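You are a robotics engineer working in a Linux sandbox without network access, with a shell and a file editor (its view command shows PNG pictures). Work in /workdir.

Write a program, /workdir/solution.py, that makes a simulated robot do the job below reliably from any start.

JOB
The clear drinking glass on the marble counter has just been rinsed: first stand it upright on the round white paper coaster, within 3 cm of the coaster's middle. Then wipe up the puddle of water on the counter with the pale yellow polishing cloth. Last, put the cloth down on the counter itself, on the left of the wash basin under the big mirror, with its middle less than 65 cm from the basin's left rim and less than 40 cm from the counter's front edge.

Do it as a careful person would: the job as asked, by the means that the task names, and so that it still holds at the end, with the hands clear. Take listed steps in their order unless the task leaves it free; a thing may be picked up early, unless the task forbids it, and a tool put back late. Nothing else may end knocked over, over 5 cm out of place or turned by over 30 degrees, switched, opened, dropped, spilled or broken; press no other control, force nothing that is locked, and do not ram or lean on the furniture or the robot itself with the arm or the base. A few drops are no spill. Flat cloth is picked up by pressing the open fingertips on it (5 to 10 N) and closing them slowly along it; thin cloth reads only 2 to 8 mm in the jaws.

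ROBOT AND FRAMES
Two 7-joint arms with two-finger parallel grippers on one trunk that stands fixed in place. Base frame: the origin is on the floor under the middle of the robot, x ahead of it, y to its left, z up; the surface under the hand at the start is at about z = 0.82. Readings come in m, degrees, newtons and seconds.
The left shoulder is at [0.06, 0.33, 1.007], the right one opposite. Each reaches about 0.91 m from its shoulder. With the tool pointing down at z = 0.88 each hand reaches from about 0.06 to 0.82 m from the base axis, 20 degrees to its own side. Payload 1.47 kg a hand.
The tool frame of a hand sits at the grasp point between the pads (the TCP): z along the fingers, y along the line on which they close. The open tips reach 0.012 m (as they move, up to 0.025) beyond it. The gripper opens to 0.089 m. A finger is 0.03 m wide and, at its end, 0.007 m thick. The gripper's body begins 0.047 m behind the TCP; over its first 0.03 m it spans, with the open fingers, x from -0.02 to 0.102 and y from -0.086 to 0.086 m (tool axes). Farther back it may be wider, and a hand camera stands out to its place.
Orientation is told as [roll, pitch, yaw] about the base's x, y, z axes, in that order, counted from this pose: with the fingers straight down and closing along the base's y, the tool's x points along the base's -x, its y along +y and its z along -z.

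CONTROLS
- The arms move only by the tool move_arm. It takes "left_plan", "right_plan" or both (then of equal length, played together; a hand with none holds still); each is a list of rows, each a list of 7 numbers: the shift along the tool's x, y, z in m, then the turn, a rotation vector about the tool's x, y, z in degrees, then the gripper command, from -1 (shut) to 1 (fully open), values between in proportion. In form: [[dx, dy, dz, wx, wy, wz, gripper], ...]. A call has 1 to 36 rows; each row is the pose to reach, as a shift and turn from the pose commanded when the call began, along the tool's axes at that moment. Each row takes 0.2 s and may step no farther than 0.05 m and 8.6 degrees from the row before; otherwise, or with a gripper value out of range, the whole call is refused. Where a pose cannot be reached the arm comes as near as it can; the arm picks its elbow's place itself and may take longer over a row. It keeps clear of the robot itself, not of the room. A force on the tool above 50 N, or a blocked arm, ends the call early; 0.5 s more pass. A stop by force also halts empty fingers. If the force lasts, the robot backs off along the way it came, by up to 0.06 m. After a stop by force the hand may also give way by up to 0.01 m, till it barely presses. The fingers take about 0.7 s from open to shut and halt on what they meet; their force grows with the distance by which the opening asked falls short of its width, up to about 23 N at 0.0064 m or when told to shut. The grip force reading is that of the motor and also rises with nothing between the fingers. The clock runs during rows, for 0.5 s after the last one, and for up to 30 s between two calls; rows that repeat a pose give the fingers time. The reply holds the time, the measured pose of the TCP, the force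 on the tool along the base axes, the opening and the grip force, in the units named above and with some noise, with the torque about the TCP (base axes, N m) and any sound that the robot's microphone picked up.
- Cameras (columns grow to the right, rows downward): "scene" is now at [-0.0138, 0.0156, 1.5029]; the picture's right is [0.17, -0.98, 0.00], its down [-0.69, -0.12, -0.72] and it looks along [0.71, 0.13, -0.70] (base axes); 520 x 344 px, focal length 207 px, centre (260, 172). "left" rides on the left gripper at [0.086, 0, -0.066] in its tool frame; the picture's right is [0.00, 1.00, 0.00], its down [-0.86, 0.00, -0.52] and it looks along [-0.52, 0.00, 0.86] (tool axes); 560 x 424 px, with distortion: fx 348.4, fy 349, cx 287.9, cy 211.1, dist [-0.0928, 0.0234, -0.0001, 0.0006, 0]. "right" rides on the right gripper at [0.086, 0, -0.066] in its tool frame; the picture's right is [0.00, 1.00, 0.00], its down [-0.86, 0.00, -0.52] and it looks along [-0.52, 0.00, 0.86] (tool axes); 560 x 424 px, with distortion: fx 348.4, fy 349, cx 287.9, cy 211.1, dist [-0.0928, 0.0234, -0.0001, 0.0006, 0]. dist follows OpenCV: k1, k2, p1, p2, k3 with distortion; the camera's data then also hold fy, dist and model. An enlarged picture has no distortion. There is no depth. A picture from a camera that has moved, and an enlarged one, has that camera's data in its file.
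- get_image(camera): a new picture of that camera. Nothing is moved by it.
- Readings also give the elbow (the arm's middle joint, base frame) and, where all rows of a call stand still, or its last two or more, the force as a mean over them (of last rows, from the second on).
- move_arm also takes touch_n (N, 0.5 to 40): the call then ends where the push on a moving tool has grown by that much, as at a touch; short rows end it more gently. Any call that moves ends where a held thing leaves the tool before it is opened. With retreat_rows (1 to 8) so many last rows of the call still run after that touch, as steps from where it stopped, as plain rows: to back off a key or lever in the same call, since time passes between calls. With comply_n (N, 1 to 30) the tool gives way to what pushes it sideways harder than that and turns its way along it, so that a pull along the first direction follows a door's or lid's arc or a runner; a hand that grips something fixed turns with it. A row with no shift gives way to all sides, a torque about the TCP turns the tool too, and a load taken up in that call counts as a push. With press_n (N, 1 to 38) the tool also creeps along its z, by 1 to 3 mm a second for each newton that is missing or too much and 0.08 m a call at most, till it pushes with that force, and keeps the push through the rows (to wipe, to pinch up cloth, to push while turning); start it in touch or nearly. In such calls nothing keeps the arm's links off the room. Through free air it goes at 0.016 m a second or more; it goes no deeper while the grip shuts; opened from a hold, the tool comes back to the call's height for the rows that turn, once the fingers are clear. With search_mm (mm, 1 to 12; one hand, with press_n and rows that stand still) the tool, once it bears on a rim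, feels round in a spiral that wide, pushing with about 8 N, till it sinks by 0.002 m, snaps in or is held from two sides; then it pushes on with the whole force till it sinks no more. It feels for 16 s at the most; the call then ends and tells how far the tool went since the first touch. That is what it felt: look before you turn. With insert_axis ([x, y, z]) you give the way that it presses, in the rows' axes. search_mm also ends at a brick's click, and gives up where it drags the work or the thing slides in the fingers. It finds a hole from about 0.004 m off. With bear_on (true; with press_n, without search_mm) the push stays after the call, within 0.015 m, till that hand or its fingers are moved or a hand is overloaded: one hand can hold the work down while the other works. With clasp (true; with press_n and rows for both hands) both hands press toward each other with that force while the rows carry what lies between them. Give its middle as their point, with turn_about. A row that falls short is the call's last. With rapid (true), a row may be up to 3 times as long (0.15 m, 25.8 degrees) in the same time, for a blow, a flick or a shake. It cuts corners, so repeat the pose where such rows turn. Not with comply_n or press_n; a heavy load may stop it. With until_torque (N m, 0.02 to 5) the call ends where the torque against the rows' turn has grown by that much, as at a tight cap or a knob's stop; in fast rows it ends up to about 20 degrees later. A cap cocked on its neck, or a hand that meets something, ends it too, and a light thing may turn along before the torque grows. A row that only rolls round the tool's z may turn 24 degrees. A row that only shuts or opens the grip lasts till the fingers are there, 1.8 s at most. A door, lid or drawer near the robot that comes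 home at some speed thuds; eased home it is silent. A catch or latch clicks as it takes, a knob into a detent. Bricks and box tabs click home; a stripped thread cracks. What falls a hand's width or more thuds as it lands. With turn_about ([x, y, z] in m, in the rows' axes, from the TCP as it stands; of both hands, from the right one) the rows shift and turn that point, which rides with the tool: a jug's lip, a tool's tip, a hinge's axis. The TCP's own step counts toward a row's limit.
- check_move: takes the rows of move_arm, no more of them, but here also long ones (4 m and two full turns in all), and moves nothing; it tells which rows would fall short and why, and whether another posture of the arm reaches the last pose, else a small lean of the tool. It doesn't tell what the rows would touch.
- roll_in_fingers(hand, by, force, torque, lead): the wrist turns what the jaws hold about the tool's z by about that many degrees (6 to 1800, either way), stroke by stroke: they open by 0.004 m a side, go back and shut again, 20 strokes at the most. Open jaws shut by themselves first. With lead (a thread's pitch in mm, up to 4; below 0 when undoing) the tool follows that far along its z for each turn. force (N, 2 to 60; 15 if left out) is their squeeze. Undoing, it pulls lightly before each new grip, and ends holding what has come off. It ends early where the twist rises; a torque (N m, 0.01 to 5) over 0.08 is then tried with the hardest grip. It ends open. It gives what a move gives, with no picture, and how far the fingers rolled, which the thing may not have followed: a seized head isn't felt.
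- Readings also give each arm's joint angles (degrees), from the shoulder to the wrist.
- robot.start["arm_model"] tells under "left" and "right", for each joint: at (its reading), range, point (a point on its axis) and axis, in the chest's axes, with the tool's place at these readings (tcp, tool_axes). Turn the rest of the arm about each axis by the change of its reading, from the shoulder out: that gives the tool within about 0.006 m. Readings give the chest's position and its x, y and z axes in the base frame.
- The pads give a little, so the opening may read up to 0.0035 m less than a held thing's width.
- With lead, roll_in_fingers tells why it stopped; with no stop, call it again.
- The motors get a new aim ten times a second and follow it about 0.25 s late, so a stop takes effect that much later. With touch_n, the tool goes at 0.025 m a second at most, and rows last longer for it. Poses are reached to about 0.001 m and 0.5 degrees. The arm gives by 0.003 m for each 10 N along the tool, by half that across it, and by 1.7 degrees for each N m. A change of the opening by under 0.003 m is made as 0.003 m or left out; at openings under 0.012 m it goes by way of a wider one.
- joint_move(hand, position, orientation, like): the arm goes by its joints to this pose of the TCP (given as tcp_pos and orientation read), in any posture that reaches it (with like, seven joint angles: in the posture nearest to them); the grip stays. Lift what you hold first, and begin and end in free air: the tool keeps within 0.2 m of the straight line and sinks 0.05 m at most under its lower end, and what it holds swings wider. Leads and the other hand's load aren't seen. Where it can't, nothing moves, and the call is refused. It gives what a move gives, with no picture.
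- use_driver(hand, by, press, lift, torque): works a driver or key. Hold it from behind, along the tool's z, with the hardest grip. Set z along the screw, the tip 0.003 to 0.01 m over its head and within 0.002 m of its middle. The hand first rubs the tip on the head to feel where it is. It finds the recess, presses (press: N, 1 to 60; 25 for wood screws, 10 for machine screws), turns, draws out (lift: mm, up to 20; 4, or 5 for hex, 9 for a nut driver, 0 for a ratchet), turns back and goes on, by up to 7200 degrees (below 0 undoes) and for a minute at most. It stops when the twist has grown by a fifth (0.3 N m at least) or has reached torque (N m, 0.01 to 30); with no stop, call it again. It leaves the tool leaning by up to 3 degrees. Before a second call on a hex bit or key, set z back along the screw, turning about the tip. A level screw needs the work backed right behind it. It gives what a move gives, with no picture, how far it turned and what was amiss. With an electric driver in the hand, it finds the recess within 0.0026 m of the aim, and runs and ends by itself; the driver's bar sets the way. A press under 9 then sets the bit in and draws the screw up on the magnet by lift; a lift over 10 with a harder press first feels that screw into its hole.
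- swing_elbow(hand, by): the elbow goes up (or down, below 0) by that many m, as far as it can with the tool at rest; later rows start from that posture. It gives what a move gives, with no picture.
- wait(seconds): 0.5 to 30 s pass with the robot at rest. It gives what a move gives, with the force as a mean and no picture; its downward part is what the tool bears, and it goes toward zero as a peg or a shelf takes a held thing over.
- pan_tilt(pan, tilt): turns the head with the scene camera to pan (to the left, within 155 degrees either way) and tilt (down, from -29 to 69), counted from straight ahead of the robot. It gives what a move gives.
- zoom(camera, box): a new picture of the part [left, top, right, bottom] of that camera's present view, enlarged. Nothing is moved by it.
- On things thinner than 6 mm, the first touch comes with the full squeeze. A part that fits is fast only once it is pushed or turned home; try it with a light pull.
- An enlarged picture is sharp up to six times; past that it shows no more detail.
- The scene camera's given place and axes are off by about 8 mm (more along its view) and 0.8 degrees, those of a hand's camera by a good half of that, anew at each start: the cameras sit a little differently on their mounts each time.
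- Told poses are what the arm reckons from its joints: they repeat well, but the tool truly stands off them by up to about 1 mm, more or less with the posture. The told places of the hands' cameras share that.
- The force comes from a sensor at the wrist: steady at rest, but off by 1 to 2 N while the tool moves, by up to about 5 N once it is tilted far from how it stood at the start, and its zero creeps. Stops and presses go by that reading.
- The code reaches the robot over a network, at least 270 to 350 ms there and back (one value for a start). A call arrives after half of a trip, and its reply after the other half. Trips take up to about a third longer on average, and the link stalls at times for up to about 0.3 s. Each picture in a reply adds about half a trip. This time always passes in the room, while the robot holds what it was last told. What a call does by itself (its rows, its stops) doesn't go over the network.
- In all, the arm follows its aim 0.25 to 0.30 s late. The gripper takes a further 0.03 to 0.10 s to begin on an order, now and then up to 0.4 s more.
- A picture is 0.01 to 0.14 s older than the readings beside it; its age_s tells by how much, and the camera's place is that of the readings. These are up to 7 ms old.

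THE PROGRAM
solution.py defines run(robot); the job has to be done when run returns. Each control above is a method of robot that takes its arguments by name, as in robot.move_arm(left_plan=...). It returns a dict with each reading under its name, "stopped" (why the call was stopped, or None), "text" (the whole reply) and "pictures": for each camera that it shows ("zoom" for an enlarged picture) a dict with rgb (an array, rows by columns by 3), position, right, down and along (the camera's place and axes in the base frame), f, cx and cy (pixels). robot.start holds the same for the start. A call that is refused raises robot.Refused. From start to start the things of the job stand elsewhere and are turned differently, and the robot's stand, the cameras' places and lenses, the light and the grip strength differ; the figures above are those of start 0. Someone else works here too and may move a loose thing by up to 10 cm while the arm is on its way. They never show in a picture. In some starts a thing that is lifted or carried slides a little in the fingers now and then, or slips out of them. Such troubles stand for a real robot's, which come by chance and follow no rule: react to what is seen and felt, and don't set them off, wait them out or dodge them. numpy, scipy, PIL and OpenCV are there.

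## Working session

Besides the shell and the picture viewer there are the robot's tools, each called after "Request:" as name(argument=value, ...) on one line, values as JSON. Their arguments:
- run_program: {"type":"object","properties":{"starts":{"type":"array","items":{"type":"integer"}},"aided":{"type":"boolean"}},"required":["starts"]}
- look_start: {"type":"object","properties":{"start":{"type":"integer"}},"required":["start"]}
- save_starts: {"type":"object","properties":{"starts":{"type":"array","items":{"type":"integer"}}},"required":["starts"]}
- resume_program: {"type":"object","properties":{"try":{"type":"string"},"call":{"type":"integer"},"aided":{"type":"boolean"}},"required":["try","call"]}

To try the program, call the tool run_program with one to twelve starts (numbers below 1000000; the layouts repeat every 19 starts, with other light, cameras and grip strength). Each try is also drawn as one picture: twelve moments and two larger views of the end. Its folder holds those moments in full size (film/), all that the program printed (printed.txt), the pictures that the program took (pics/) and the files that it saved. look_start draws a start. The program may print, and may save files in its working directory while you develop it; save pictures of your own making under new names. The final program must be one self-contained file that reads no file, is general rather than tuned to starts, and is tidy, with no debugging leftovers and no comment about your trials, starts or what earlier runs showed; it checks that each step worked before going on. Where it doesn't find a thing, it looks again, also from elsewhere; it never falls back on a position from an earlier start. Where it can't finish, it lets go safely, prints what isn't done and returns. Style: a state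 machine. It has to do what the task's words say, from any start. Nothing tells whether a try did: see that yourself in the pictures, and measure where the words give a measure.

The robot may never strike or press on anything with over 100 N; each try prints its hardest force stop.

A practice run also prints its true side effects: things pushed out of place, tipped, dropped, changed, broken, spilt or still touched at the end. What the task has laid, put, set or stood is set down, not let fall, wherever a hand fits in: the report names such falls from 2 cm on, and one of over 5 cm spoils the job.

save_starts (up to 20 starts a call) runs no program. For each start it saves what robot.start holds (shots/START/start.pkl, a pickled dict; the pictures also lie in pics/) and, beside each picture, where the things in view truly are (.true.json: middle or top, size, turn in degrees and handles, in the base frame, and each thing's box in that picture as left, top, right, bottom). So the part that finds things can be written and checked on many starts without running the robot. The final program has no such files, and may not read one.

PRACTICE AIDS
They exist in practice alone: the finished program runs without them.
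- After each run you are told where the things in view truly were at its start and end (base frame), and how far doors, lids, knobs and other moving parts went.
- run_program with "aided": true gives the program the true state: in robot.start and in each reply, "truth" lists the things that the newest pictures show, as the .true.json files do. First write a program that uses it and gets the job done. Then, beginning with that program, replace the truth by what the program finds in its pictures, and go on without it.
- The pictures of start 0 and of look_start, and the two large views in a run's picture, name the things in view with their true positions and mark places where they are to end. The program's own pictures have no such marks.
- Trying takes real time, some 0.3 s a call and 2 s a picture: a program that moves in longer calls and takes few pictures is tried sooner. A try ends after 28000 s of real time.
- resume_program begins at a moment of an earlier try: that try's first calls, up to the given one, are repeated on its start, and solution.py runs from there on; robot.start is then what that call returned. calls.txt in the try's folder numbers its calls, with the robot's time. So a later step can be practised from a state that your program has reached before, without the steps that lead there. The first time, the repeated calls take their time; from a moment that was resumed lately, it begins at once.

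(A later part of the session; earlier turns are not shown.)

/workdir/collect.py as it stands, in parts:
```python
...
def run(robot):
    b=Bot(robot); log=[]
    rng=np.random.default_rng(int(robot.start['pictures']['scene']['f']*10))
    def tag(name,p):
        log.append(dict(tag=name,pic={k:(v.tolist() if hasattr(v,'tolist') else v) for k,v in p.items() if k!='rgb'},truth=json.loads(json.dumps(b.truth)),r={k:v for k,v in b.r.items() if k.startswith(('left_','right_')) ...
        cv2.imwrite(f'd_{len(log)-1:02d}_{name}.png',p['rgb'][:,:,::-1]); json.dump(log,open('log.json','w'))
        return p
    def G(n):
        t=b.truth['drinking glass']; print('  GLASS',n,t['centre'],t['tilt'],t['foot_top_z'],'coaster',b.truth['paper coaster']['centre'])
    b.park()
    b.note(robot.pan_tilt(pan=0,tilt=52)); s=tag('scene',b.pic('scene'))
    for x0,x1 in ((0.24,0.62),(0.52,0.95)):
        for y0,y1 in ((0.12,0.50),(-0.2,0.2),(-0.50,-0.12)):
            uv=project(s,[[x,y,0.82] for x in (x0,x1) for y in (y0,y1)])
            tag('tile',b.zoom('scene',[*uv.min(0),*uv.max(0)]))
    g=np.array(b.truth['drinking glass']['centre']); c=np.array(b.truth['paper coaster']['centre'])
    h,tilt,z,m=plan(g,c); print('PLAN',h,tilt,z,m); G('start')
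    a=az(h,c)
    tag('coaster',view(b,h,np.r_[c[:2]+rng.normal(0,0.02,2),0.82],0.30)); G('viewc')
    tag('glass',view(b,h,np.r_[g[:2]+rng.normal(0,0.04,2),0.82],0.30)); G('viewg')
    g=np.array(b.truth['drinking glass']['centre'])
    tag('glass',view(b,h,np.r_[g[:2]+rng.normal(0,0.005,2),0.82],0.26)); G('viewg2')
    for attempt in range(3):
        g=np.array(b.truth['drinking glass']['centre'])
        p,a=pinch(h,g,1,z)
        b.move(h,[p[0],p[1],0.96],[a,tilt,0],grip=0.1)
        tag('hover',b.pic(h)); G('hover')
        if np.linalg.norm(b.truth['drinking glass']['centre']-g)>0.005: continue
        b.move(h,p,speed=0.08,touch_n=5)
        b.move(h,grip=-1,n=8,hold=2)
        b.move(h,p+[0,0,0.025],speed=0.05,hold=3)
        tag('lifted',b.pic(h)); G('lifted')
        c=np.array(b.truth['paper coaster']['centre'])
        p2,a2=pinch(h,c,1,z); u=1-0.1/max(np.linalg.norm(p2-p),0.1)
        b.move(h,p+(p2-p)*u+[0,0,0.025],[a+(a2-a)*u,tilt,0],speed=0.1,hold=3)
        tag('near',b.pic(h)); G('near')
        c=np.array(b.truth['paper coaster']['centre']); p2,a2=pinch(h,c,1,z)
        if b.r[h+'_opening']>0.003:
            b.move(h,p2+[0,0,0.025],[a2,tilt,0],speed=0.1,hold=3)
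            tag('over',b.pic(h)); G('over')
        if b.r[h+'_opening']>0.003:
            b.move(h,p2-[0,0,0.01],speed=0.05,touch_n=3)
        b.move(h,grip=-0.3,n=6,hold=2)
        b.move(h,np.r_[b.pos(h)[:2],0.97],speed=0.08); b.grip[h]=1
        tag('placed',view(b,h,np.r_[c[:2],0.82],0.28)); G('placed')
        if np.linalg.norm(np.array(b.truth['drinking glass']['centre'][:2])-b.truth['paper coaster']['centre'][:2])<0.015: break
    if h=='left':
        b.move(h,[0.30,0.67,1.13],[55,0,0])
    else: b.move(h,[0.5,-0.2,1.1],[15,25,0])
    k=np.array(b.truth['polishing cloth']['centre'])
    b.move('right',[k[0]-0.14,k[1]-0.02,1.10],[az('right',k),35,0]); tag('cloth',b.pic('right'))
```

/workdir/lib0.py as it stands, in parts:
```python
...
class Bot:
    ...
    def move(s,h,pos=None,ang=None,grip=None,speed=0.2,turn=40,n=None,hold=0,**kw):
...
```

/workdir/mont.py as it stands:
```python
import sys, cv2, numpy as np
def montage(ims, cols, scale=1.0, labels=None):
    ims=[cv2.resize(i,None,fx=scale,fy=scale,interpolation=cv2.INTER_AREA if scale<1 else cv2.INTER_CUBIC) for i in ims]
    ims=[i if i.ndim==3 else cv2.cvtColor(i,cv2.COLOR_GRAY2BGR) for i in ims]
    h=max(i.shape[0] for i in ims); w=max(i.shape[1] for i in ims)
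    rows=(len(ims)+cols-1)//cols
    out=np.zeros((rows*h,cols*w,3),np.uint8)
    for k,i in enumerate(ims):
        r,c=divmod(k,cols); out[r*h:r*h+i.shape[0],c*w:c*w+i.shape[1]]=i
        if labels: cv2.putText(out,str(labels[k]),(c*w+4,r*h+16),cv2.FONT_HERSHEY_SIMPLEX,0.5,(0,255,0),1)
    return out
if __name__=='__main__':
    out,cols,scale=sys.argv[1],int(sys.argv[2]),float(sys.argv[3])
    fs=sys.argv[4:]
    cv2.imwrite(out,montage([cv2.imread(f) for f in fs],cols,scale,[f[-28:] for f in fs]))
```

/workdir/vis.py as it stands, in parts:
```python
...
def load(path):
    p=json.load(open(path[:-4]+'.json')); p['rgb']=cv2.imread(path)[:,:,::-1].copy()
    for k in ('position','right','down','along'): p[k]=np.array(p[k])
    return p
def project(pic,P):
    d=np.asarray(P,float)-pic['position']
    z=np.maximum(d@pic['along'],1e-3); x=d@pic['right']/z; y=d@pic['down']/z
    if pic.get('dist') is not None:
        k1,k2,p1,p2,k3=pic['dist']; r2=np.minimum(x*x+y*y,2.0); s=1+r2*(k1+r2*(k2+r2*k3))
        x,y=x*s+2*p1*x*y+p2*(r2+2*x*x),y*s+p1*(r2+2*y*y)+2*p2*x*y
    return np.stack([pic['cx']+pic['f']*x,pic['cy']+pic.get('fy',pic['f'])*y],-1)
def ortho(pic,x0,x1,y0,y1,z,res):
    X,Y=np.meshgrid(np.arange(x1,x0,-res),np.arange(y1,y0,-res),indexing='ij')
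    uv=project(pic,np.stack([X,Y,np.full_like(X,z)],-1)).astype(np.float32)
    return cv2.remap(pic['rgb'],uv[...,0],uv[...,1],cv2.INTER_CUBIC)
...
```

Request:
resume_program(try="007_start5", call=18, aided=true)

```text
start 5: the program ran to its end; ended at 46 s after 10 calls; force stops 0; side effects: glass is still touched; picture: runs/008_start5/film.png
truly, at the start (base frame, m): drinking glass middle [0.466, -0.334, 0.864], turned -91.0 degrees; right coaster top [0.478, 0.105, 0.82], turned 8.0 degrees; polishing cloth middle [0.871, -0.158, 0.919], its own corners [[0.962, -0.051, 0.921], [0.964, -0.266, 0.921], [0.959, -0.271, 0.918], [0.999, -0.029, 0.918]], 54% lying open; wash counter top [0.56, -0.02, 0.82], turned -90.0 degrees; paper coaster middle [0.478, 0.105, 0.82], turned -12.0 degrees; top supply drawer middle [0.564, 0.04, 0.643], slid to 0.0 (shut 0.0, open 0.36)
truly, at the end (base frame, m): drinking glass middle [0.466, -0.334, 0.888], turned -90.0 degrees; right coaster top [0.478, 0.105, 0.82], turned 8.0 degrees; polishing cloth middle [0.871, -0.158, 0.919], its own corners [[0.962, -0.051, 0.921], [0.964, -0.266, 0.921], [0.959, -0.271, 0.918], [0.999, -0.029, 0.918]], 54% lying open; wash counter top [0.56, -0.02, 0.82], turned -90.0 degrees; paper coaster middle [0.478, 0.105, 0.82], turned -12.0 degrees; bamboo box drawer middle [0.852, -0.146, 0.853], slid to 0.0 (shut 0.0, open 0.15); top supply drawer middle [0.564, 0.04, 0.643], slid to 0.0 (shut 0.0, open 0.36)
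truly, parts that move: top supply drawer slides from 0 (shut) to 360 (open) mm: 0 at the start, 0 to 0 on the way, 0 at the end; bamboo box drawer slides from 0 (shut) to 150 (open) mm: 0 at the start, 0 to 0 on the way, 0 at the end
ramp 35.8 0.008 20.6 [-0.21, 0.0, 0.05] [0.5, -0.7, 1.0]
again 37.2 0.008 20.5 [-0.22, 0.01, 0.06] [0.5, -0.5, 1.2]
open 38.4 0.0228 0.1 [0.01, -0.02, 0.01] [0.0, 0.0, 0.1]
single 39.6 0.008 28.0 [-0.21, 0.07, -0.02] [-0.3, 0.0, 1.7]
open 41.1 0.0485 0.1 [0.02, -0.01, 0.01] [0.0, -0.1, 0.1]
half 42.3 0.0224 0.0 [0.01, -0.01, 0.01] [0.0, 0.0, 0.0]
single 43.9 0.008 27.7 [-0.23, 0.02, 0.03] [0.4, 0.8, 2.2]
lift 45.9 0.008 27.6 [0.14, -0.03, 0.01] [-0.1, -0.1, -2.9]
{'name': 'drinking glass', 'centre': [0.466, -0.334, 0.888], 'size': [0.089, 0.087, 0.088], 'yaw': -90.0, 'tilt': 1, 'foot_top_z': [0.843, 0.933]}
```

```bash
cd /workdir; python3 - <<'E'
s=open('collect.py').read()
s=s.replace("    b=Bot(robot); log=[]\n","    import sys; sys.stdout=open('out.txt','w',buffering=1)\n    b=Bot(robot); log=[]\n    def C(): return np.array(b.truth['paper coaster']['centre'] if 'paper coaster' in b.truth else b.truth['right coaster']['top'])\n")
s=s.replace("np.array(b.truth['paper coaster']['centre'])","C()").replace("'coaster',b.truth['paper coaster']['centre'])","'coaster',C(),b.truth['right coaster']['top'])").replace("b.truth['paper coaster']['centre'][:2]","C()[:2]")
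s=s.replace("b.move(h,grip=-1,n=8,hold=2)","b.move(h,grip=-0.55,n=3); b.move(h,grip=-1,n=1,hold=1)")
open('collect.py','w').write(s)
E
cat lib0.py collect.py > solution.py
```

```text
(no output)
```

Request:
run_program(starts=[2,6,7,8,9,10,11,12,13,14,15,16], aided=true)

```text
start 2: the program ran to its end; ended at 61 s after 34 calls; force stops 0; side effects: none; picture: runs/009_start2/film.png
truly, at the start (base frame, m): drinking glass middle [0.632, -0.153, 0.864], turned -15.0 degrees; right coaster top [0.646, 0.399, 0.82], turned -177.0 degrees; polishing cloth middle [0.871, -0.058, 0.919], its own corners [[0.962, 0.049, 0.921], [0.964, -0.166, 0.921], [0.959, -0.171, 0.918], [0.999, 0.071, 0.918]], 54% lying open; wash counter top [0.56, 0.08, 0.82], turned -90.0 degrees
truly, at the end (base frame, m): drinking glass middle [0.647, 0.402, 0.864], turned 34.0 degrees; right coaster top [0.646, 0.399, 0.82], turned -177.0 degrees; polishing cloth middle [0.871, -0.058, 0.919], its own corners [[0.962, 0.049, 0.921], [0.964, -0.166, 0.921], [0.959, -0.171, 0.918], [0.999, 0.071, 0.918]], 54% lying open; wash counter top [0.56, 0.08, 0.82], turned -90.0 degrees; bamboo box drawer middle [0.852, -0.046, 0.853], slid to 0.0 (shut 0.0, open 0.15); bamboo box middle [0.889, -0.046, 0.868], turned -90.0 degrees; mirror light button middle [1.015, 0.149, 1.13], slid to -0.0 (shut 0.0, open 0.004); bamboo tissue holder middle [1.039, 0.033, 0.875], turned -90.0 degrees
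truly, parts that move: mirror light button slides from 0 (shut) to 4 (open) mm: -0 at the start, -0 to -0 on the way, -0 at the end; bamboo box drawer slides from 0 (shut) to 150 (open) mm: 0 at the start, 0 to 0 on the way, 0 at the end; top supply drawer slides from 0 (shut) to 360 (open) mm: 0 at the start, 0 to 0 on the way, 0 at the end

start 6: the program ran to its end; ended at 62 s after 34 calls; force stops 0; side effects: none; picture: runs/009_start6/film.png
truly, at the start (base frame, m): drinking glass middle [0.636, -0.163, 0.864], turned 96.0 degrees; right coaster top [0.682, 0.164, 0.82], turned 170.0 degrees; polishing cloth middle [0.821, -0.108, 0.919], its own corners [[0.912, -0.001, 0.921], [0.914, -0.216, 0.921], [0.909, -0.221, 0.918], [0.949, 0.021, 0.918]], 54% lying open; wash counter top [0.51, 0.03, 0.82], turned -90.0 degrees; paper coaster middle [0.682, 0.164, 0.82], turned 149.0 degrees; top supply drawer middle [0.514, 0.09, 0.643], slid to 0.0 (shut 0.0, open 0.36)
truly, at the end (base frame, m): drinking glass middle [0.686, 0.165, 0.864], turned 125.0 degrees; right coaster top [0.682, 0.164, 0.82], turned 170.0 degrees; polishing cloth middle [0.821, -0.108, 0.919], its own corners [[0.912, -0.001, 0.921], [0.914, -0.216, 0.921], [0.909, -0.221, 0.918], [0.949, 0.021, 0.918]], 54% lying open; wash counter top [0.51, 0.03, 0.82], turned -90.0 degrees; bamboo box drawer middle [0.802, -0.096, 0.853], slid to 0.0 (shut 0.0, open 0.15); bamboo box middle [0.839, -0.096, 0.868], turned -90.0 degrees; mirror light button middle [0.965, 0.099, 1.13], slid to -0.0 (shut 0.0, open 0.004); paper tissue middle [0.989, -0.017, 0.899], its own corners [[0.968, 0.061, 0.897], [0.968, -0.094, 0.897], [0.966, -0.094, 0.898], [0.966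, 0.061, 0.898]], 26% lying open; bamboo tissue holder middle [0.989, -0.017, 0.875], turned -90.0 degrees; paper coaster middle [0.682, 0.164, 0.82], turned 149.0 degrees; guest soap middle [0.834, -0.399, 0.835], turned -60.0 degrees; soap dish middle [0.825, -0.401, 0.826], turned -108.0 degrees
truly, parts that move: top supply drawer slides from 0 (shut) to 360 (open) mm: 0 at the start, 0 to 0 on the way, 0 at the end; mirror light button slides from 0 (shut) to 4 (open) mm: -0 at the start, -0 to -0 on the way, -0 at the end; bamboo box drawer slides from 0 (shut) to 150 (open) mm: 0 at the start, 0 to 0 on the way, 0 at the end

start 7: the program ran to its end; ended at 67 s after 34 calls; force stops 0; side effects: none; picture: runs/009_start7/film.png
truly, at the start (base frame, m): drinking glass middle [0.571, -0.223, 0.864], turned 51.0 degrees; right coaster top [0.641, 0.157, 0.82], turned -152.0 degrees; polishing cloth middle [0.871, -0.108, 0.919], its own corners [[0.962, -0.001, 0.921], [0.964, -0.216, 0.921], [0.959, -0.221, 0.918], [0.999, 0.021, 0.918]], 54% lying open; wash counter top [0.56, 0.03, 0.82], turned -90.0 degrees; paper coaster middle [0.641, 0.157, 0.82], turned -173.0 degrees
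truly, at the end (base frame, m): drinking glass middle [0.646, 0.16, 0.864], turned 86.0 degrees; right coaster top [0.641, 0.157, 0.82], turned -152.0 degrees; polishing cloth middle [0.871, -0.108, 0.919], its own corners [[0.962, -0.001, 0.921], [0.964, -0.216, 0.921], [0.959, -0.221, 0.918], [0.999, 0.021, 0.918]], 54% lying open; wash counter top [0.56, 0.03, 0.82], turned -90.0 degrees; bamboo box drawer middle [0.852, -0.096, 0.853], slid to 0.0 (shut 0.0, open 0.15); bamboo box middle [0.889, -0.096, 0.868], turned -90.0 degrees; mirror light button middle [1.015, 0.099, 1.13], slid to -0.0 (shut 0.0, open 0.004); bamboo tissue holder middle [1.039, -0.017, 0.875], turned -90.0 degrees; paper coaster middle [0.641, 0.157, 0.82], turned -173.0 degrees; guest soap middle [0.92, -0.428, 0.835], turned -60.0 degrees; soap dish middle [0.911, -0.43, 0.826], turned -108.0 degrees
truly, parts that move: bamboo box drawer slides from 0 (shut) to 150 (open) mm: 0 at the start, 0 to 0 on the way, 0 at the end; top supply drawer slides from 0 (shut) to 360 (open) mm: 0 at the start, 0 to 0 on the way, 0 at the end; mirror light button slides from 0 (shut) to 4 (open) mm: -0 at the start, -0 to -0 on the way, -0 at the end; wash basin stopper turns from 0 (shut) to 90 (open) degrees: 90 at the start, 90 to 90 on the way, 90 at the end

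start 8: the program ran to its end; ended at 62 s after 34 calls; force stops 0; side effects: none; picture: runs/009_start8/film.png
truly, at the start (base frame, m): drinking glass middle [0.591, -0.1, 0.864], turned 10.0 degrees; right coaster top [0.57, 0.147, 0.82], turned -47.0 degrees; polishing cloth middle [0.771, -0.108, 0.919], its own corners [[0.862, -0.001, 0.921], [0.864, -0.216, 0.921], [0.859, -0.221, 0.918], [0.899, 0.021, 0.918]], 54% lying open; wash counter top [0.46, 0.03, 0.82], turned -90.0 degrees; paper coaster middle [0.57, 0.147, 0.82], turned -67.0 degrees
truly, at the end (base frame, m): drinking glass middle [0.573, 0.149, 0.864], turned 31.0 degrees; right coaster top [0.57, 0.147, 0.82], turned -47.0 degrees; polishing cloth middle [0.771, -0.108, 0.919], its own corners [[0.862, -0.001, 0.921], [0.864, -0.216, 0.921], [0.859, -0.221, 0.918], [0.899, 0.021, 0.918]], 54% lying open; wash counter top [0.46, 0.03, 0.82], turned -90.0 degrees; bamboo box drawer middle [0.752, -0.096, 0.853], slid to 0.0 (shut 0.0, open 0.15); bamboo box middle [0.789, -0.096, 0.868], turned -90.0 degrees; mirror light button middle [0.915, 0.099, 1.13], slid to -0.0 (shut 0.0, open 0.004); guest soap middle [0.784, -0.38, 0.835], turned -60.0 degrees; paper coaster middle [0.57, 0.147, 0.82], turned -67.0 degrees; bamboo tissue holder middle [0.939, -0.017, 0.875], turned -90.0 degrees; soap dish middle [0.775, -0.382, 0.826], turned -108.0 degrees; hair dryer middle [0.686, 0.745, 0.857], turned -90.0 degrees
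truly, parts that move: top supply drawer slides from 0 (shut) to 360 (open) mm: 0 at the start, 0 to 0 on the way, 0 at the end; bamboo box drawer slides from 0 (shut) to 150 (open) mm: 0 at the start, 0 to 0 on the way, 0 at the end; mirror light button slides from 0 (shut) to 4 (open) mm: -0 at the start, -0 to -0 on the way, -0 at the end

start 9: the program ran to its end; ended at 64 s after 34 calls; force stops 0; side effects: none; picture: runs/009_start9/film.png
truly, at the start (base frame, m): drinking glass middle [0.656, -0.221, 0.864], turned -85.0 degrees; right coaster top [0.454, 0.167, 0.82], turned -7.0 degrees; polishing cloth middle [0.871, -0.108, 0.919], its own corners [[0.962, -0.001, 0.921], [0.964, -0.215, 0.921], [0.959, -0.22, 0.918], [0.999, 0.022, 0.918]], 54% lying open; wash counter top [0.56, 0.03, 0.82], turned -90.0 degrees; paper coaster middle [0.454, 0.167, 0.82], turned -28.0 degrees
truly, at the end (base frame, m): drinking glass middle [0.453, 0.169, 0.864], turned -44.0 degrees; right coaster top [0.454, 0.167, 0.82], turned -7.0 degrees; polishing cloth middle [0.871, -0.108, 0.919], its own corners [[0.962, -0.001, 0.921], [0.964, -0.215, 0.921], [0.959, -0.22, 0.918], [0.999, 0.022, 0.918]], 54% lying open; wash counter top [0.56, 0.03, 0.82], turned -90.0 degrees; bamboo box drawer middle [0.852, -0.095, 0.853], slid to 0.0 (shut 0.0, open 0.15); bamboo box middle [0.89, -0.095, 0.868], turned -90.0 degrees; mirror light button middle [1.015, 0.099, 1.13], slid to -0.0 (shut 0.0, open 0.004); bamboo tissue holder middle [1.039, -0.017, 0.875], turned -90.0 degrees; guest soap middle [0.884, -0.456, 0.835], turned -60.0 degrees
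truly, parts that move: top supply drawer slides from 0 (shut) to 360 (open) mm: 0 at the start, 0 to 0 on the way, 0 at the end; bamboo box drawer slides from 0 (shut) to 150 (open) mm: 0 at the start, 0 to 0 on the way, 0 at the end; wash basin stopper turns from 0 (shut) to 90 (open) degrees: 90 at the start, 90 to 90 on the way, 90 at the end; mirror light button slides from 0 (shut) to 4 (open) mm: -0 at the start, -0 to -0 on the way, -0 at the end

start 10: the program ran to its end; ended at 55 s after 34 calls; force stops 0; side effects: none; picture: runs/009_start10/film.png
truly, at the start (base frame, m): drinking glass middle [0.696, -0.071, 0.864], turned 56.0 degrees; right coaster top [0.668, 0.082, 0.82], turned 149.0 degrees; polishing cloth middle [0.871, -0.158, 0.919], its own corners [[0.962, -0.051, 0.921], [0.964, -0.266, 0.921], [0.959, -0.271, 0.918], [0.999, -0.029, 0.918]], 54% lying open; wash counter top [0.56, -0.02, 0.82], turned -90.0 degrees; paper coaster middle [0.668, 0.082, 0.82], turned 128.0 degrees
truly, at the end (base frame, m): drinking glass middle [0.67, 0.084, 0.864], turned 70.0 degrees; right coaster top [0.668, 0.082, 0.82], turned 149.0 degrees; polishing cloth middle [0.871, -0.158, 0.919], its own corners [[0.962, -0.051, 0.921], [0.964, -0.266, 0.921], [0.959, -0.271, 0.918], [0.999, -0.029, 0.918]], 54% lying open; wash counter top [0.56, -0.02, 0.82], turned -90.0 degrees; bamboo box drawer middle [0.852, -0.146, 0.853], slid to 0.0 (shut 0.0, open 0.15); bamboo box middle [0.889, -0.146, 0.868], turned -90.0 degrees; mirror light button middle [1.015, 0.049, 1.13], slid to -0.0 (shut 0.0, open 0.004); paper coaster middle [0.668, 0.082, 0.82], turned 128.0 degrees; bamboo tissue holder middle [1.039, -0.067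, 0.875], turned -90.0 degrees; guest soap middle [0.884, -0.438, 0.835], turned -60.0 degrees; soap dish middle [0.875, -0.44, 0.826], turned -108.0 degrees
truly, parts that move: bamboo box drawer slides from 0 (shut) to 150 (open) mm: 0 at the start, 0 to 0 on the way, 0 at the end; top supply drawer slides from 0 (shut) to 360 (open) mm: 0 at the start, 0 to 0 on the way, 0 at the end; mirror light button slides from 0 (shut) to 4 (open) mm: -0 at the start, -0 to -0 on the way, -0 at the end

start 11: the program ran to its end; ended at 60 s after 34 calls; force stops 0; side effects: none; picture: runs/009_start11/film.png
truly, at the start (base frame, m): drinking glass middle [0.636, 0.018, 0.864], turned -87.0 degrees; right coaster top [0.509, 0.301, 0.82], turned -23.0 degrees; polishing cloth middle [0.871, -0.158, 0.919], its own corners [[0.962, -0.051, 0.921], [0.964, -0.266, 0.921], [0.959, -0.271, 0.918], [0.999, -0.029, 0.918]], 54% lying open; wash counter top [0.56, -0.02, 0.82], turned -90.0 degrees; paper coaster middle [0.509, 0.301, 0.82], turned -44.0 degrees
truly, at the end (base frame, m): drinking glass middle [0.512, 0.302, 0.864], turned -57.0 degrees; right coaster top [0.509, 0.301, 0.82], turned -23.0 degrees; polishing cloth middle [0.871, -0.158, 0.919], its own corners [[0.962, -0.051, 0.921], [0.964, -0.266, 0.921], [0.959, -0.271, 0.918], [0.999, -0.029, 0.918]], 54% lying open; wash counter top [0.56, -0.02, 0.82], turned -90.0 degrees; bamboo box drawer middle [0.852, -0.146, 0.853], slid to 0.0 (shut 0.0, open 0.15); bamboo box middle [0.889, -0.146, 0.868], turned -90.0 degrees; guest soap middle [0.884, -0.403, 0.835], turned -60.0 degrees; soap dish middle [0.875, -0.405, 0.826], turned -108.0 degrees; bamboo tissue holder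 middle [1.039, -0.067, 0.875], turned -90.0 degrees
truly, parts that move: bamboo box drawer slides from 0 (shut) to 150 (open) mm: 0 at the start, 0 to 0 on the way, 0 at the end; top supply drawer slides from 0 (shut) to 360 (open) mm: 0 at the start, 0 to 0 on the way, 0 at the end

start 12: the program ran to its end; ended at 66 s after 34 calls; force stops 0; side effects: none; picture: runs/009_start12/film.png
truly, at the start (base frame, m): drinking glass middle [0.478, -0.045, 0.864], turned -104.0 degrees; right coaster top [0.622, 0.179, 0.82], turned -161.0 degrees; polishing cloth middle [0.771, -0.058, 0.919], its own corners [[0.862, 0.049, 0.921], [0.864, -0.165, 0.921], [0.859, -0.17, 0.918], [0.899, 0.072, 0.918]], 54% lying open; wash counter top [0.46, 0.08, 0.82], turned -90.0 degrees; bamboo box drawer middle [0.752, -0.045, 0.853], slid to 0.0 (shut 0.0, open 0.15); paper coaster middle [0.622, 0.179, 0.82], turned 178.0 degrees; bamboo box middle [0.79, -0.045, 0.868], turned -90.0 degrees; soap dish middle [0.775, -0.305, 0.826], turned -108.0 degrees; guest soap middle [0.784, -0.303, 0.835], turned -60.0 degrees
truly, at the end (base frame, m): drinking glass middle [0.626, 0.18, 0.864], turned -74.0 degrees; right coaster top [0.622, 0.179, 0.82], turned -161.0 degrees; polishing cloth middle [0.771, -0.058, 0.919], its own corners [[0.862, 0.049, 0.921], [0.864, -0.165, 0.921], [0.859, -0.17, 0.918], [0.899, 0.072, 0.918]], 54% lying open; wash counter top [0.46, 0.08, 0.82], turned -90.0 degrees; bamboo box drawer middle [0.752, -0.045, 0.853], slid to 0.0 (shut 0.0, open 0.15); bamboo box middle [0.79, -0.045, 0.868], turned -90.0 degrees; mirror light button middle [0.915, 0.149, 1.13], slid to -0.0 (shut 0.0, open 0.004); paper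 coaster middle [0.622, 0.179, 0.82], turned 178.0 degrees; guest soap middle [0.784, -0.303, 0.835], turned -60.0 degrees; soap dish middle [0.775, -0.305, 0.826], turned -108.0 degrees; bamboo tissue holder middle [0.939, 0.033, 0.875], turned -90.0 degrees
truly, parts that move: bamboo box drawer slides from 0 (shut) to 150 (open) mm: 0 at the start, 0 to 0 on the way, 0 at the end; mirror light button slides from 0 (shut) to 4 (open) mm: -0 at the start, -0 to -0 on the way, -0 at the end; top supply drawer slides from 0 (shut) to 360 (open) mm: 0 at the start, 0 to 0 on the way, 0 at the end

start 13: the program ran to its end; ended at 63 s after 36 calls; force stops 0; side effects: none; picture: runs/009_start13/film.png
truly, at the start (base frame, m): drinking glass middle [0.464, -0.141, 0.864], turned 109.0 degrees; right coaster top [0.607, 0.341, 0.82], turned -108.0 degrees; polishing cloth middle [0.771, -0.058, 0.919], its own corners [[0.862, 0.049, 0.921], [0.864, -0.166, 0.921], [0.859, -0.171, 0.918], [0.899, 0.071, 0.918]], 54% lying open; wash counter top [0.46, 0.08, 0.82], turned -90.0 degrees; paper coaster middle [0.607, 0.341, 0.82], turned -128.0 degrees; bamboo box drawer middle [0.752, -0.046, 0.853], slid to 0.0 (shut 0.0, open 0.15)
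truly, at the end (base frame, m): drinking glass middle [0.609, 0.342, 0.864], turned 155.0 degrees; right coaster top [0.607, 0.341, 0.82], turned -108.0 degrees; polishing cloth middle [0.771, -0.058, 0.919], its own corners [[0.862, 0.049, 0.921], [0.864, -0.166, 0.921], [0.859, -0.171, 0.918], [0.899, 0.071, 0.918]], 54% lying open; wash counter top [0.46, 0.08, 0.82], turned -90.0 degrees; bamboo box drawer middle [0.752, -0.046, 0.853], slid to 0.0 (shut 0.0, open 0.15); bamboo box middle [0.789, -0.046, 0.868], turned -90.0 degrees; mirror light button middle [0.915, 0.149, 1.13], slid to -0.0 (shut 0.0, open 0.004); paper tissue middle [0.939, 0.033, 0.899], its own corners [[0.918, 0.111, 0.897], [0.918, -0.044, 0.897], [0.916, -0.044, 0.898], [0.916, 0.111, 0.898]], 26% lying open; bamboo tissue holder middle [0.939, 0.033, 0.875], turned -90.0 degrees
truly, parts that move: bamboo box drawer slides from 0 (shut) to 150 (open) mm: 0 at the start, 0 to 0 on the way, 0 at the end; mirror light button slides from 0 (shut) to 4 (open) mm: -0 at the start, -0 to -0 on the way, -0 at the end; top supply drawer slides from 0 (shut) to 360 (open) mm: 0 at the start, 0 to 0 on the way, 0 at the end

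start 14: the program ran to its end; ended at 64 s after 34 calls; force stops 0; side effects: none; picture: runs/009_start14/film.png
truly, at the start (base frame, m): drinking glass middle [0.482, -0.221, 0.864], turned -105.0 degrees; right coaster top [0.47, 0.176, 0.82], turned -144.0 degrees; polishing cloth middle [0.871, -0.108, 0.919], its own corners [[0.962, -0.001, 0.921], [0.964, -0.216, 0.921], [0.959, -0.221, 0.918], [0.999, 0.021, 0.918]], 54% lying open; wash counter top [0.56, 0.03, 0.82], turned -90.0 degrees; paper coaster middle [0.47, 0.176, 0.82], turned -165.0 degrees
truly, at the end (base frame, m): drinking glass middle [0.473, 0.177, 0.864], turned -72.0 degrees; right coaster top [0.47, 0.176, 0.82], turned -144.0 degrees; polishing cloth middle [0.871, -0.108, 0.919], its own corners [[0.962, -0.001, 0.921], [0.964, -0.216, 0.921], [0.959, -0.221, 0.918], [0.999, 0.021, 0.918]], 54% lying open; wash counter top [0.56, 0.03, 0.82], turned -90.0 degrees; bamboo box drawer middle [0.852, -0.096, 0.853], slid to 0.0 (shut 0.0, open 0.15); bamboo box middle [0.889, -0.096, 0.868], turned -90.0 degrees; mirror light button middle [1.015, 0.099, 1.13], slid to -0.0 (shut 0.0, open 0.004); bamboo tissue holder middle [1.039, -0.017, 0.875], turned -90.0 degrees; guest soap middle [0.884, -0.456, 0.835], turned -60.0 degrees
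truly, parts that move: top supply drawer slides from 0 (shut) to 360 (open) mm: 0 at the start, 0 to 0 on the way, 0 at the end; bamboo box drawer slides from 0 (shut) to 150 (open) mm: 0 at the start, 0 to 0 on the way, 0 at the end; mirror light button slides from 0 (shut) to 4 (open) mm: -0 at the start, -0 to -0 on the way, -0 at the end

start 15: the program ran to its end; ended at 64 s after 36 calls; force stops 0; side effects: none; picture: runs/009_start15/film.png
truly, at the start (base frame, m): drinking glass middle [0.682, -0.114, 0.864], turned 97.0 degrees; right coaster top [0.704, 0.296, 0.82], turned 146.0 degrees; polishing cloth middle [0.871, -0.108, 0.919], its own corners [[0.962, -0.001, 0.921], [0.964, -0.216, 0.921], [0.959, -0.221, 0.918], [0.999, 0.021, 0.918]], 54% lying open; wash counter top [0.56, 0.03, 0.82], turned -90.0 degrees; wash basin stopper middle [0.702, -0.575, 0.679], turned to 90.0 degrees (shut 0.0, open 90.0)
truly, at the end (base frame, m): drinking glass middle [0.707, 0.298, 0.864], turned 129.0 degrees; right coaster top [0.704, 0.296, 0.82], turned 146.0 degrees; polishing cloth middle [0.871, -0.108, 0.919], its own corners [[0.962, -0.001, 0.921], [0.964, -0.216, 0.921], [0.959, -0.221, 0.918], [0.999, 0.021, 0.918]], 54% lying open; wash counter top [0.56, 0.03, 0.82], turned -90.0 degrees; bamboo box drawer middle [0.852, -0.096, 0.853], slid to 0.0 (shut 0.0, open 0.15); bamboo box middle [0.889, -0.096, 0.868], turned -90.0 degrees; mirror light button middle [1.015, 0.099, 1.13], slid to -0.0 (shut 0.0, open 0.004); bamboo tissue holder middle [1.039, -0.017, 0.875], turned -90.0 degrees; guest soap middle [0.884, -0.449, 0.835], turned -60.0 degrees; soap dish middle [0.875, -0.451, 0.826], turned -108.0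 degrees
truly, parts that move: wash basin stopper turns from 0 (shut) to 90 (open) degrees: 90 at the start, 90 to 90 on the way, 90 at the end; mirror light button slides from 0 (shut) to 4 (open) mm: -0 at the start, -0 to -0 on the way, -0 at the end; top supply drawer slides from 0 (shut) to 360 (open) mm: 0 at the start, 0 to 0 on the way, 0 at the end; bamboo box drawer slides from 0 (shut) to 150 (open) mm: 0 at the start, 0 to 0 on the way, 0 at the end

start 16: the program ran to its end; ended at 61 s after 34 calls; force stops 0; side effects: none; picture: runs/009_start16/film.png
truly, at the start (base frame, m): drinking glass middle [0.484, -0.196, 0.864], turned -73.0 degrees; right coaster top [0.71, 0.301, 0.82], turned -66.0 degrees; polishing cloth middle [0.821, -0.158, 0.919], its own corners [[0.912, -0.051, 0.921], [0.914, -0.265, 0.921], [0.909, -0.27, 0.918], [0.949, -0.028, 0.918]], 54% lying open; wash counter top [0.51, -0.02, 0.82], turned -90.0 degrees
truly, at the end (base frame, m): drinking glass middle [0.712, 0.303, 0.864], turned -23.0 degrees; right coaster top [0.71, 0.301, 0.82], turned -66.0 degrees; polishing cloth middle [0.821, -0.158, 0.919], its own corners [[0.912, -0.051, 0.921], [0.914, -0.265, 0.921], [0.909, -0.27, 0.918], [0.949, -0.028, 0.918]], 54% lying open; wash counter top [0.51, -0.02, 0.82], turned -90.0 degrees; bamboo box drawer middle [0.802, -0.145, 0.853], slid to 0.0 (shut 0.0, open 0.15); bamboo box middle [0.84, -0.145, 0.868], turned -90.0 degrees; mirror light button middle [0.965, 0.049, 1.13], slid to -0.0 (shut 0.0, open 0.004); bamboo tissue holder middle [0.989, -0.067, 0.875], turned -90.0 degrees; guest soap middle [0.865, -0.478, 0.835], turned -60.0 degrees; soap dish middle [0.856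, -0.48, 0.826], turned -108.0 degrees
truly, parts that move: mirror light button slides from 0 (shut) to 4 (open) mm: -0 at the start, -0 to -0 on the way, -0 at the end; bamboo box drawer slides from 0 (shut) to 150 (open) mm: 0 at the start, 0 to 0 on the way, 0 at the end; top supply drawer slides from 0 (shut) to 360 (open) mm: 0 at the start, 0 to 0 on the way, 0 at the end
```

```bash
cd /workdir; cat > summ.py <<'E'
import sys,re,glob
for d in sys.argv[1:]:
    L=open(d+'/out.txt').read().split('\n'); out=[]; last=None
    for i,l in enumerate(L):
        if l.startswith('PLAN'): out.append(' '.join(l.split()[1:3]))
        if 'GLASS' in l:
            m=re.match(r'\s+GLASS (\w+) (\[.*?\]) (\d+) (\[.*?\]) coaster (\[.*?\])',l); n,c,t,ft,co=m.groups(); c=eval(c); ft=eval(ft)
            op=re.search(r'op (\S+) (\S+)',L[i-1]); 
            if n in('lifted','near','over'): out.append(f'{n} z{ft[0]} t{t} {op.group(1)}/{op.group(2)}')
            elif n=='placed': out.append(f'placed t{t} {c[:2]} {co}')
            elif last and (last!=(c,co)): out.append(f'MOVED {n} {last}->{c},{co}')
            last=(c,co)
        if 'reach' in l or 'short' in l: out.append('SHORT '+l[l.find('] None ['):][:160])
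    print(d,' | '.join(out))
E
python3 summ.py runs/009*
```

```text
runs/009_start10 right 25 | lifted z0.841 t1 0.0097/27.8 | near z0.842 t1 0.0097/27.9 | over z0.842 t1 0.0097/28.0 | placed t0 [0.67, 0.084] [0.668 0.082 0.82 ]
runs/009_start11 left 15 | lifted z0.843 t1 0.0079/27.6 | near z0.843 t1 0.0079/28.4 | over z0.843 t2 0.0076/28.0 | placed t0 [0.512, 0.302] [0.509 0.301 0.82 ]
runs/009_start12 left 15 | lifted z0.844 t1 0.0077/27.9 | near z0.844 t1 0.0077/27.8 | over z0.845 t1 0.0077/28.2 | placed t0 [0.626, 0.18] [0.622 0.179 0.82 ]
runs/009_start13 left 15 | MOVED hover ([0.464, -0.141, 0.864], '[0.607 0.341 0.82 ]')->[0.451, -0.056, 0.864],[0.607 0.341 0.82 ] | lifted z0.841 t1 0.0075/27.5 | near z0.841 t1 0.0075/27.9 | over z0.843 t2 0.0075/28.1 | placed t0 [0.609, 0.342] [0.607 0.341 0.82 ]
runs/009_start14 left 15 | lifted z0.843 t1 0.0076/27.9 | near z0.843 t1 0.0076/27.9 | over z0.844 t2 0.0076/28.4 | placed t0 [0.473, 0.177] [0.47  0.176 0.82 ]
runs/009_start15 left 30 | MOVED hover ([0.682, -0.114, 0.864], '[0.704 0.296 0.82 ]')->[0.642, -0.032, 0.864],[0.704 0.296 0.82 ] | lifted z0.842 t1 0.0092/27.9 | near z0.843 t1 0.0092/27.8 | over z0.842 t1 0.0092/27.5 | placed t0 [0.707, 0.298] [0.704 0.296 0.82 ]
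runs/009_start16 left 15 | lifted z0.842 t1 0.0079/25.1 | near z0.841 t1 0.0079/24.7 | over z0.842 t1 0.0079/24.6 | placed t0 [0.712, 0.303] [0.71  0.301 0.82 ]
runs/009_start2 left 25 | lifted z0.841 t1 0.0088/22.5 | near z0.841 t1 0.0088/23.2 | over z0.842 t1 0.0088/22.8 | placed t0 [0.647, 0.402] [0.646 0.399 0.82 ]
runs/009_start6 left 30 | lifted z0.842 t1 0.0103/27.3 | near z0.843 t1 0.0103/27.4 | over z0.843 t1 0.0103/27.9 | placed t0 [0.686, 0.165] [0.682 0.164 0.82 ]
runs/009_start7 left 30 | lifted z0.843 t1 0.0092/27.7 | near z0.843 t1 0.0092/27.8 | over z0.843 t1 0.0092/27.8 | placed t0 [0.646, 0.16] [0.641 0.157 0.82 ]
runs/009_start8 left 15 | lifted z0.842 t1 0.0077/21.9 | near z0.843 t1 0.0077/21.9 | over z0.842 t1 0.0077/21.6 | placed t0 [0.573, 0.149] [0.57  0.147 0.82 ]
runs/009_start9 right 15 | lifted z0.842 t1 0.008/28.2 | near z0.842 t1 0.008/27.9 | over z0.843 t1 0.008/28.3 | placed t0 [0.453, 0.169] [0.454 0.167 0.82 ]
```

```bash
cd /workdir; cat > data.py <<'E'
import glob,json,cv2,numpy as np,os
def runs():
    return [d for d in sorted(glob.glob('runs/*')) if os.path.exists(d+'/log.json') and len(json.load(open(d+'/log.json')))>10]
def items(d,tags=None):
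    out=[]
    for i,e in enumerate(json.load(open(d+'/log.json'))):
        if tags and e['tag'] not in tags: continue
        p={k:(np.array(v) if isinstance(v,list) else v) for k,v in e['pic'].items()}
        p['rgb']=cv2.imread(f"{d}/d_{i:02d}_{e['tag']}.png")[:,:,::-1].copy()
        t=e['truth']
        p['tag']=e['tag']; p['truth']=t; p['r']=e.get('r'); p['name']=f"{d[5:]}:{i}"
        if 'drinking glass' in t: p['glass']=np.array(t['drinking glass']['centre'])
        if 'right coaster' in t: p['coaster']=np.array(t['right coaster']['top'])
        out.append(p)
    return out
E
python3 - <<'E'
from vis import *
from data import *
from mont import montage
ims=[]
for d in runs()[:17:2]:
    T=items(d,['tile']); acc=0; w=0
    for t in T:
        o=ortho(t,0.2,0.85,-0.55,0.55,0.82,0.002).astype(np.float32)
        m=ortho(dict(t,rgb=np.full_like(t['rgb'],255)),0.2,0.85,-0.55,0.55,0.82,0.002)[...,0]>250
        dt=cv2.distanceTransform(m.astype(np.uint8),cv2.DIST_L2,3)[...,None]
        acc=acc+o*dt; w=w+dt
    o=acc/np.maximum(w,1e-6); L=np.log(cv2.GaussianBlur(o,(0,0),1)+4)
    med=np.median(L[100:250,100:400].reshape(-1,3),0); L-=med
    print(d,np.round(np.exp(med)),round(T[0]['f']))
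    ims+= [o[...,::-1].astype(np.uint8), np.clip(128+900*(L[...,1]-L[...,0]),0,255).astype(np.uint8), np.clip(128+500*(L[...,2]-L[...,1]),0,255).astype(np.uint8)]
cv2.imwrite('tmp/m1.png',montage(ims[:15],3))
E
```

```text
runs/007_start0 [142. 122.  93.] 857
runs/007_start3 [153. 141. 110.] 853
runs/007_start5 [143. 125.  92.] 849
runs/009_start11 [121. 109.  83.] 866
runs/009_start13 [117. 103.  76.] 856
runs/009_start15 [130. 111.  81.] 860
runs/009_start2 [142. 129.  98.] 851
runs/009_start7 [158. 138. 103.] 854
runs/009_start9 [154. 133.  99.] 864
```

View /workdir/tmp/m1.png

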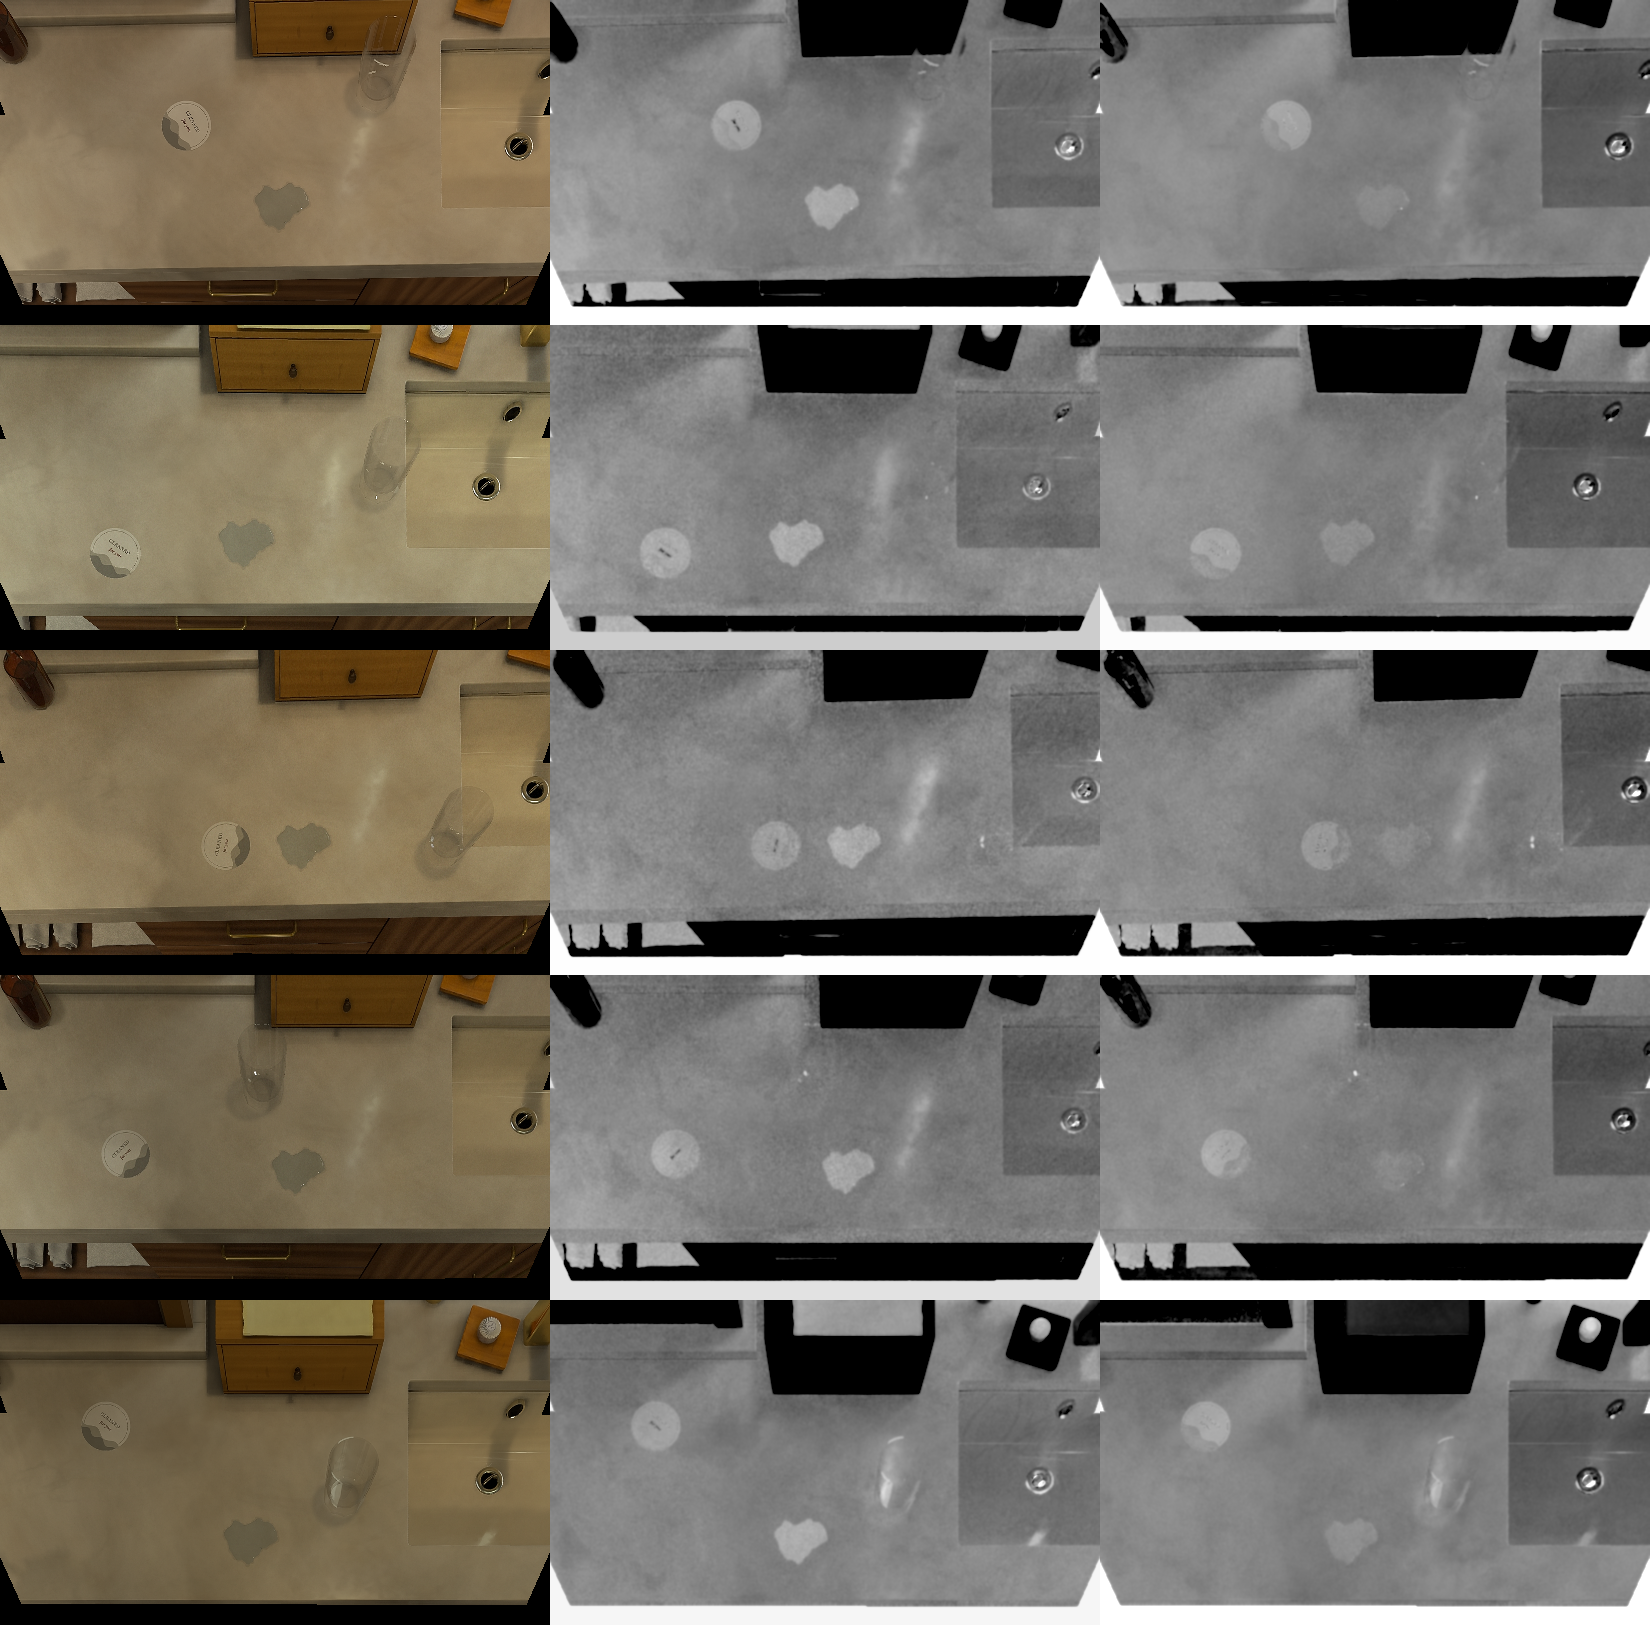

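```bash
cd /workdir; cat > learn.py <<'E'
from vis import *
from data import *
from mont import montage
def edges(p,s=1.0):
    g=np.log(cv2.GaussianBlur(p['rgb'].astype(np.float32).mean(2),(0,0),s)+8)
    gx=cv2.Sobel(g,cv2.CV_32F,1,0)/8; gy=cv2.Sobel(g,cv2.CV_32F,0,1)/8
    e=gx*gx+gy*gy; c=4*np.median(e)
    w=1/(e+c)
    return cv2.GaussianBlur(np.dstack([(gx*gx-gy*gy)*w,2*gx*gy*w]),(0,0),0.8)
TH=np.linspace(0,2*np.pi,72,endpoint=False)
def ring(p,J,c,z,r):
    # c (N,2)
    P=np.stack([c[:,None,0]+r*np.cos(TH),c[:,None,1]+r*np.sin(TH),np.full((len(c),len(TH)),z)],-1)
    uv=project(p,P).astype(np.float32); t=np.roll(uv,-1,1)-np.roll(uv,1,1); a=np.arctan2(t[...,1],t[...,0])
    v=cv2.remap(J,uv[...,0],uv[...,1],cv2.INTER_LINEAR)
    return -(v[...,0]*np.cos(2*a)+v[...,1]*np.sin(2*a))
if __name__=='__main__':
    zs=np.arange(0.812,0.918,0.002); rs=np.arange(0.018,0.050,0.001); ims=[]
    for tags,span in ((['glass'],0.012),(['hover'],0.012),(['tile'],0.03)):
        acc=0;n=0
        for d in runs():
            for p in items(d,tags):
                uv=project(p,p['glass'])
                if not(70<uv[0]<450 and 70<uv[1]<280): continue
                J=edges(p); o=np.arange(-span,span,0.001); c=np.stack(np.meshgrid(o,o),-1).reshape(-1,2)+p['glass'][:2]
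                s=ring(p,J,c,0.908,0.043).mean(1)+ring(p,J,c,0.845,0.040).mean(1)*0.0+ring(p,J,c,0.836,0.028).mean(1)*0.5
                b=c[[s.argmax()]]
                acc=acc+np.array([[ring(p,J,b,z,r).mean() for r in rs] for z in zs[::-1]]);n+=1
        A=acc/n; print(tags,n,A.max())
        im=cv2.resize(np.clip(A/A.max()*255,0,255).astype(np.uint8),None,fx=14,fy=14,interpolation=cv2.INTER_NEAREST); im=cv2.cvtColor(im,cv2.COLOR_GRAY2BGR)
        for i,z in enumerate(zs[::-1]):
            if i%4==0: cv2.putText(im,f'{z:.3f}',(0,i*14+11),0,0.4,(0,255,0))
        for i,r in enumerate(rs):
            if i%2==0: cv2.putText(im,f'{r*1000:.0f}',(i*14,im.shape[0]-3),0,0.4,(0,255,0))
        ims.append(im)
    cv2.imwrite('tmp/m1.png',montage(ims,3))
E
python3 learn.py; python3 mont.py tmp/m2.png 5 0.62 $(ls runs/00[79]*/d_10_hover.png | head -15)
```

```text
['glass'] 32 0.497397
['hover'] 17 0.31846413
['tile'] 16 0.38310802
```

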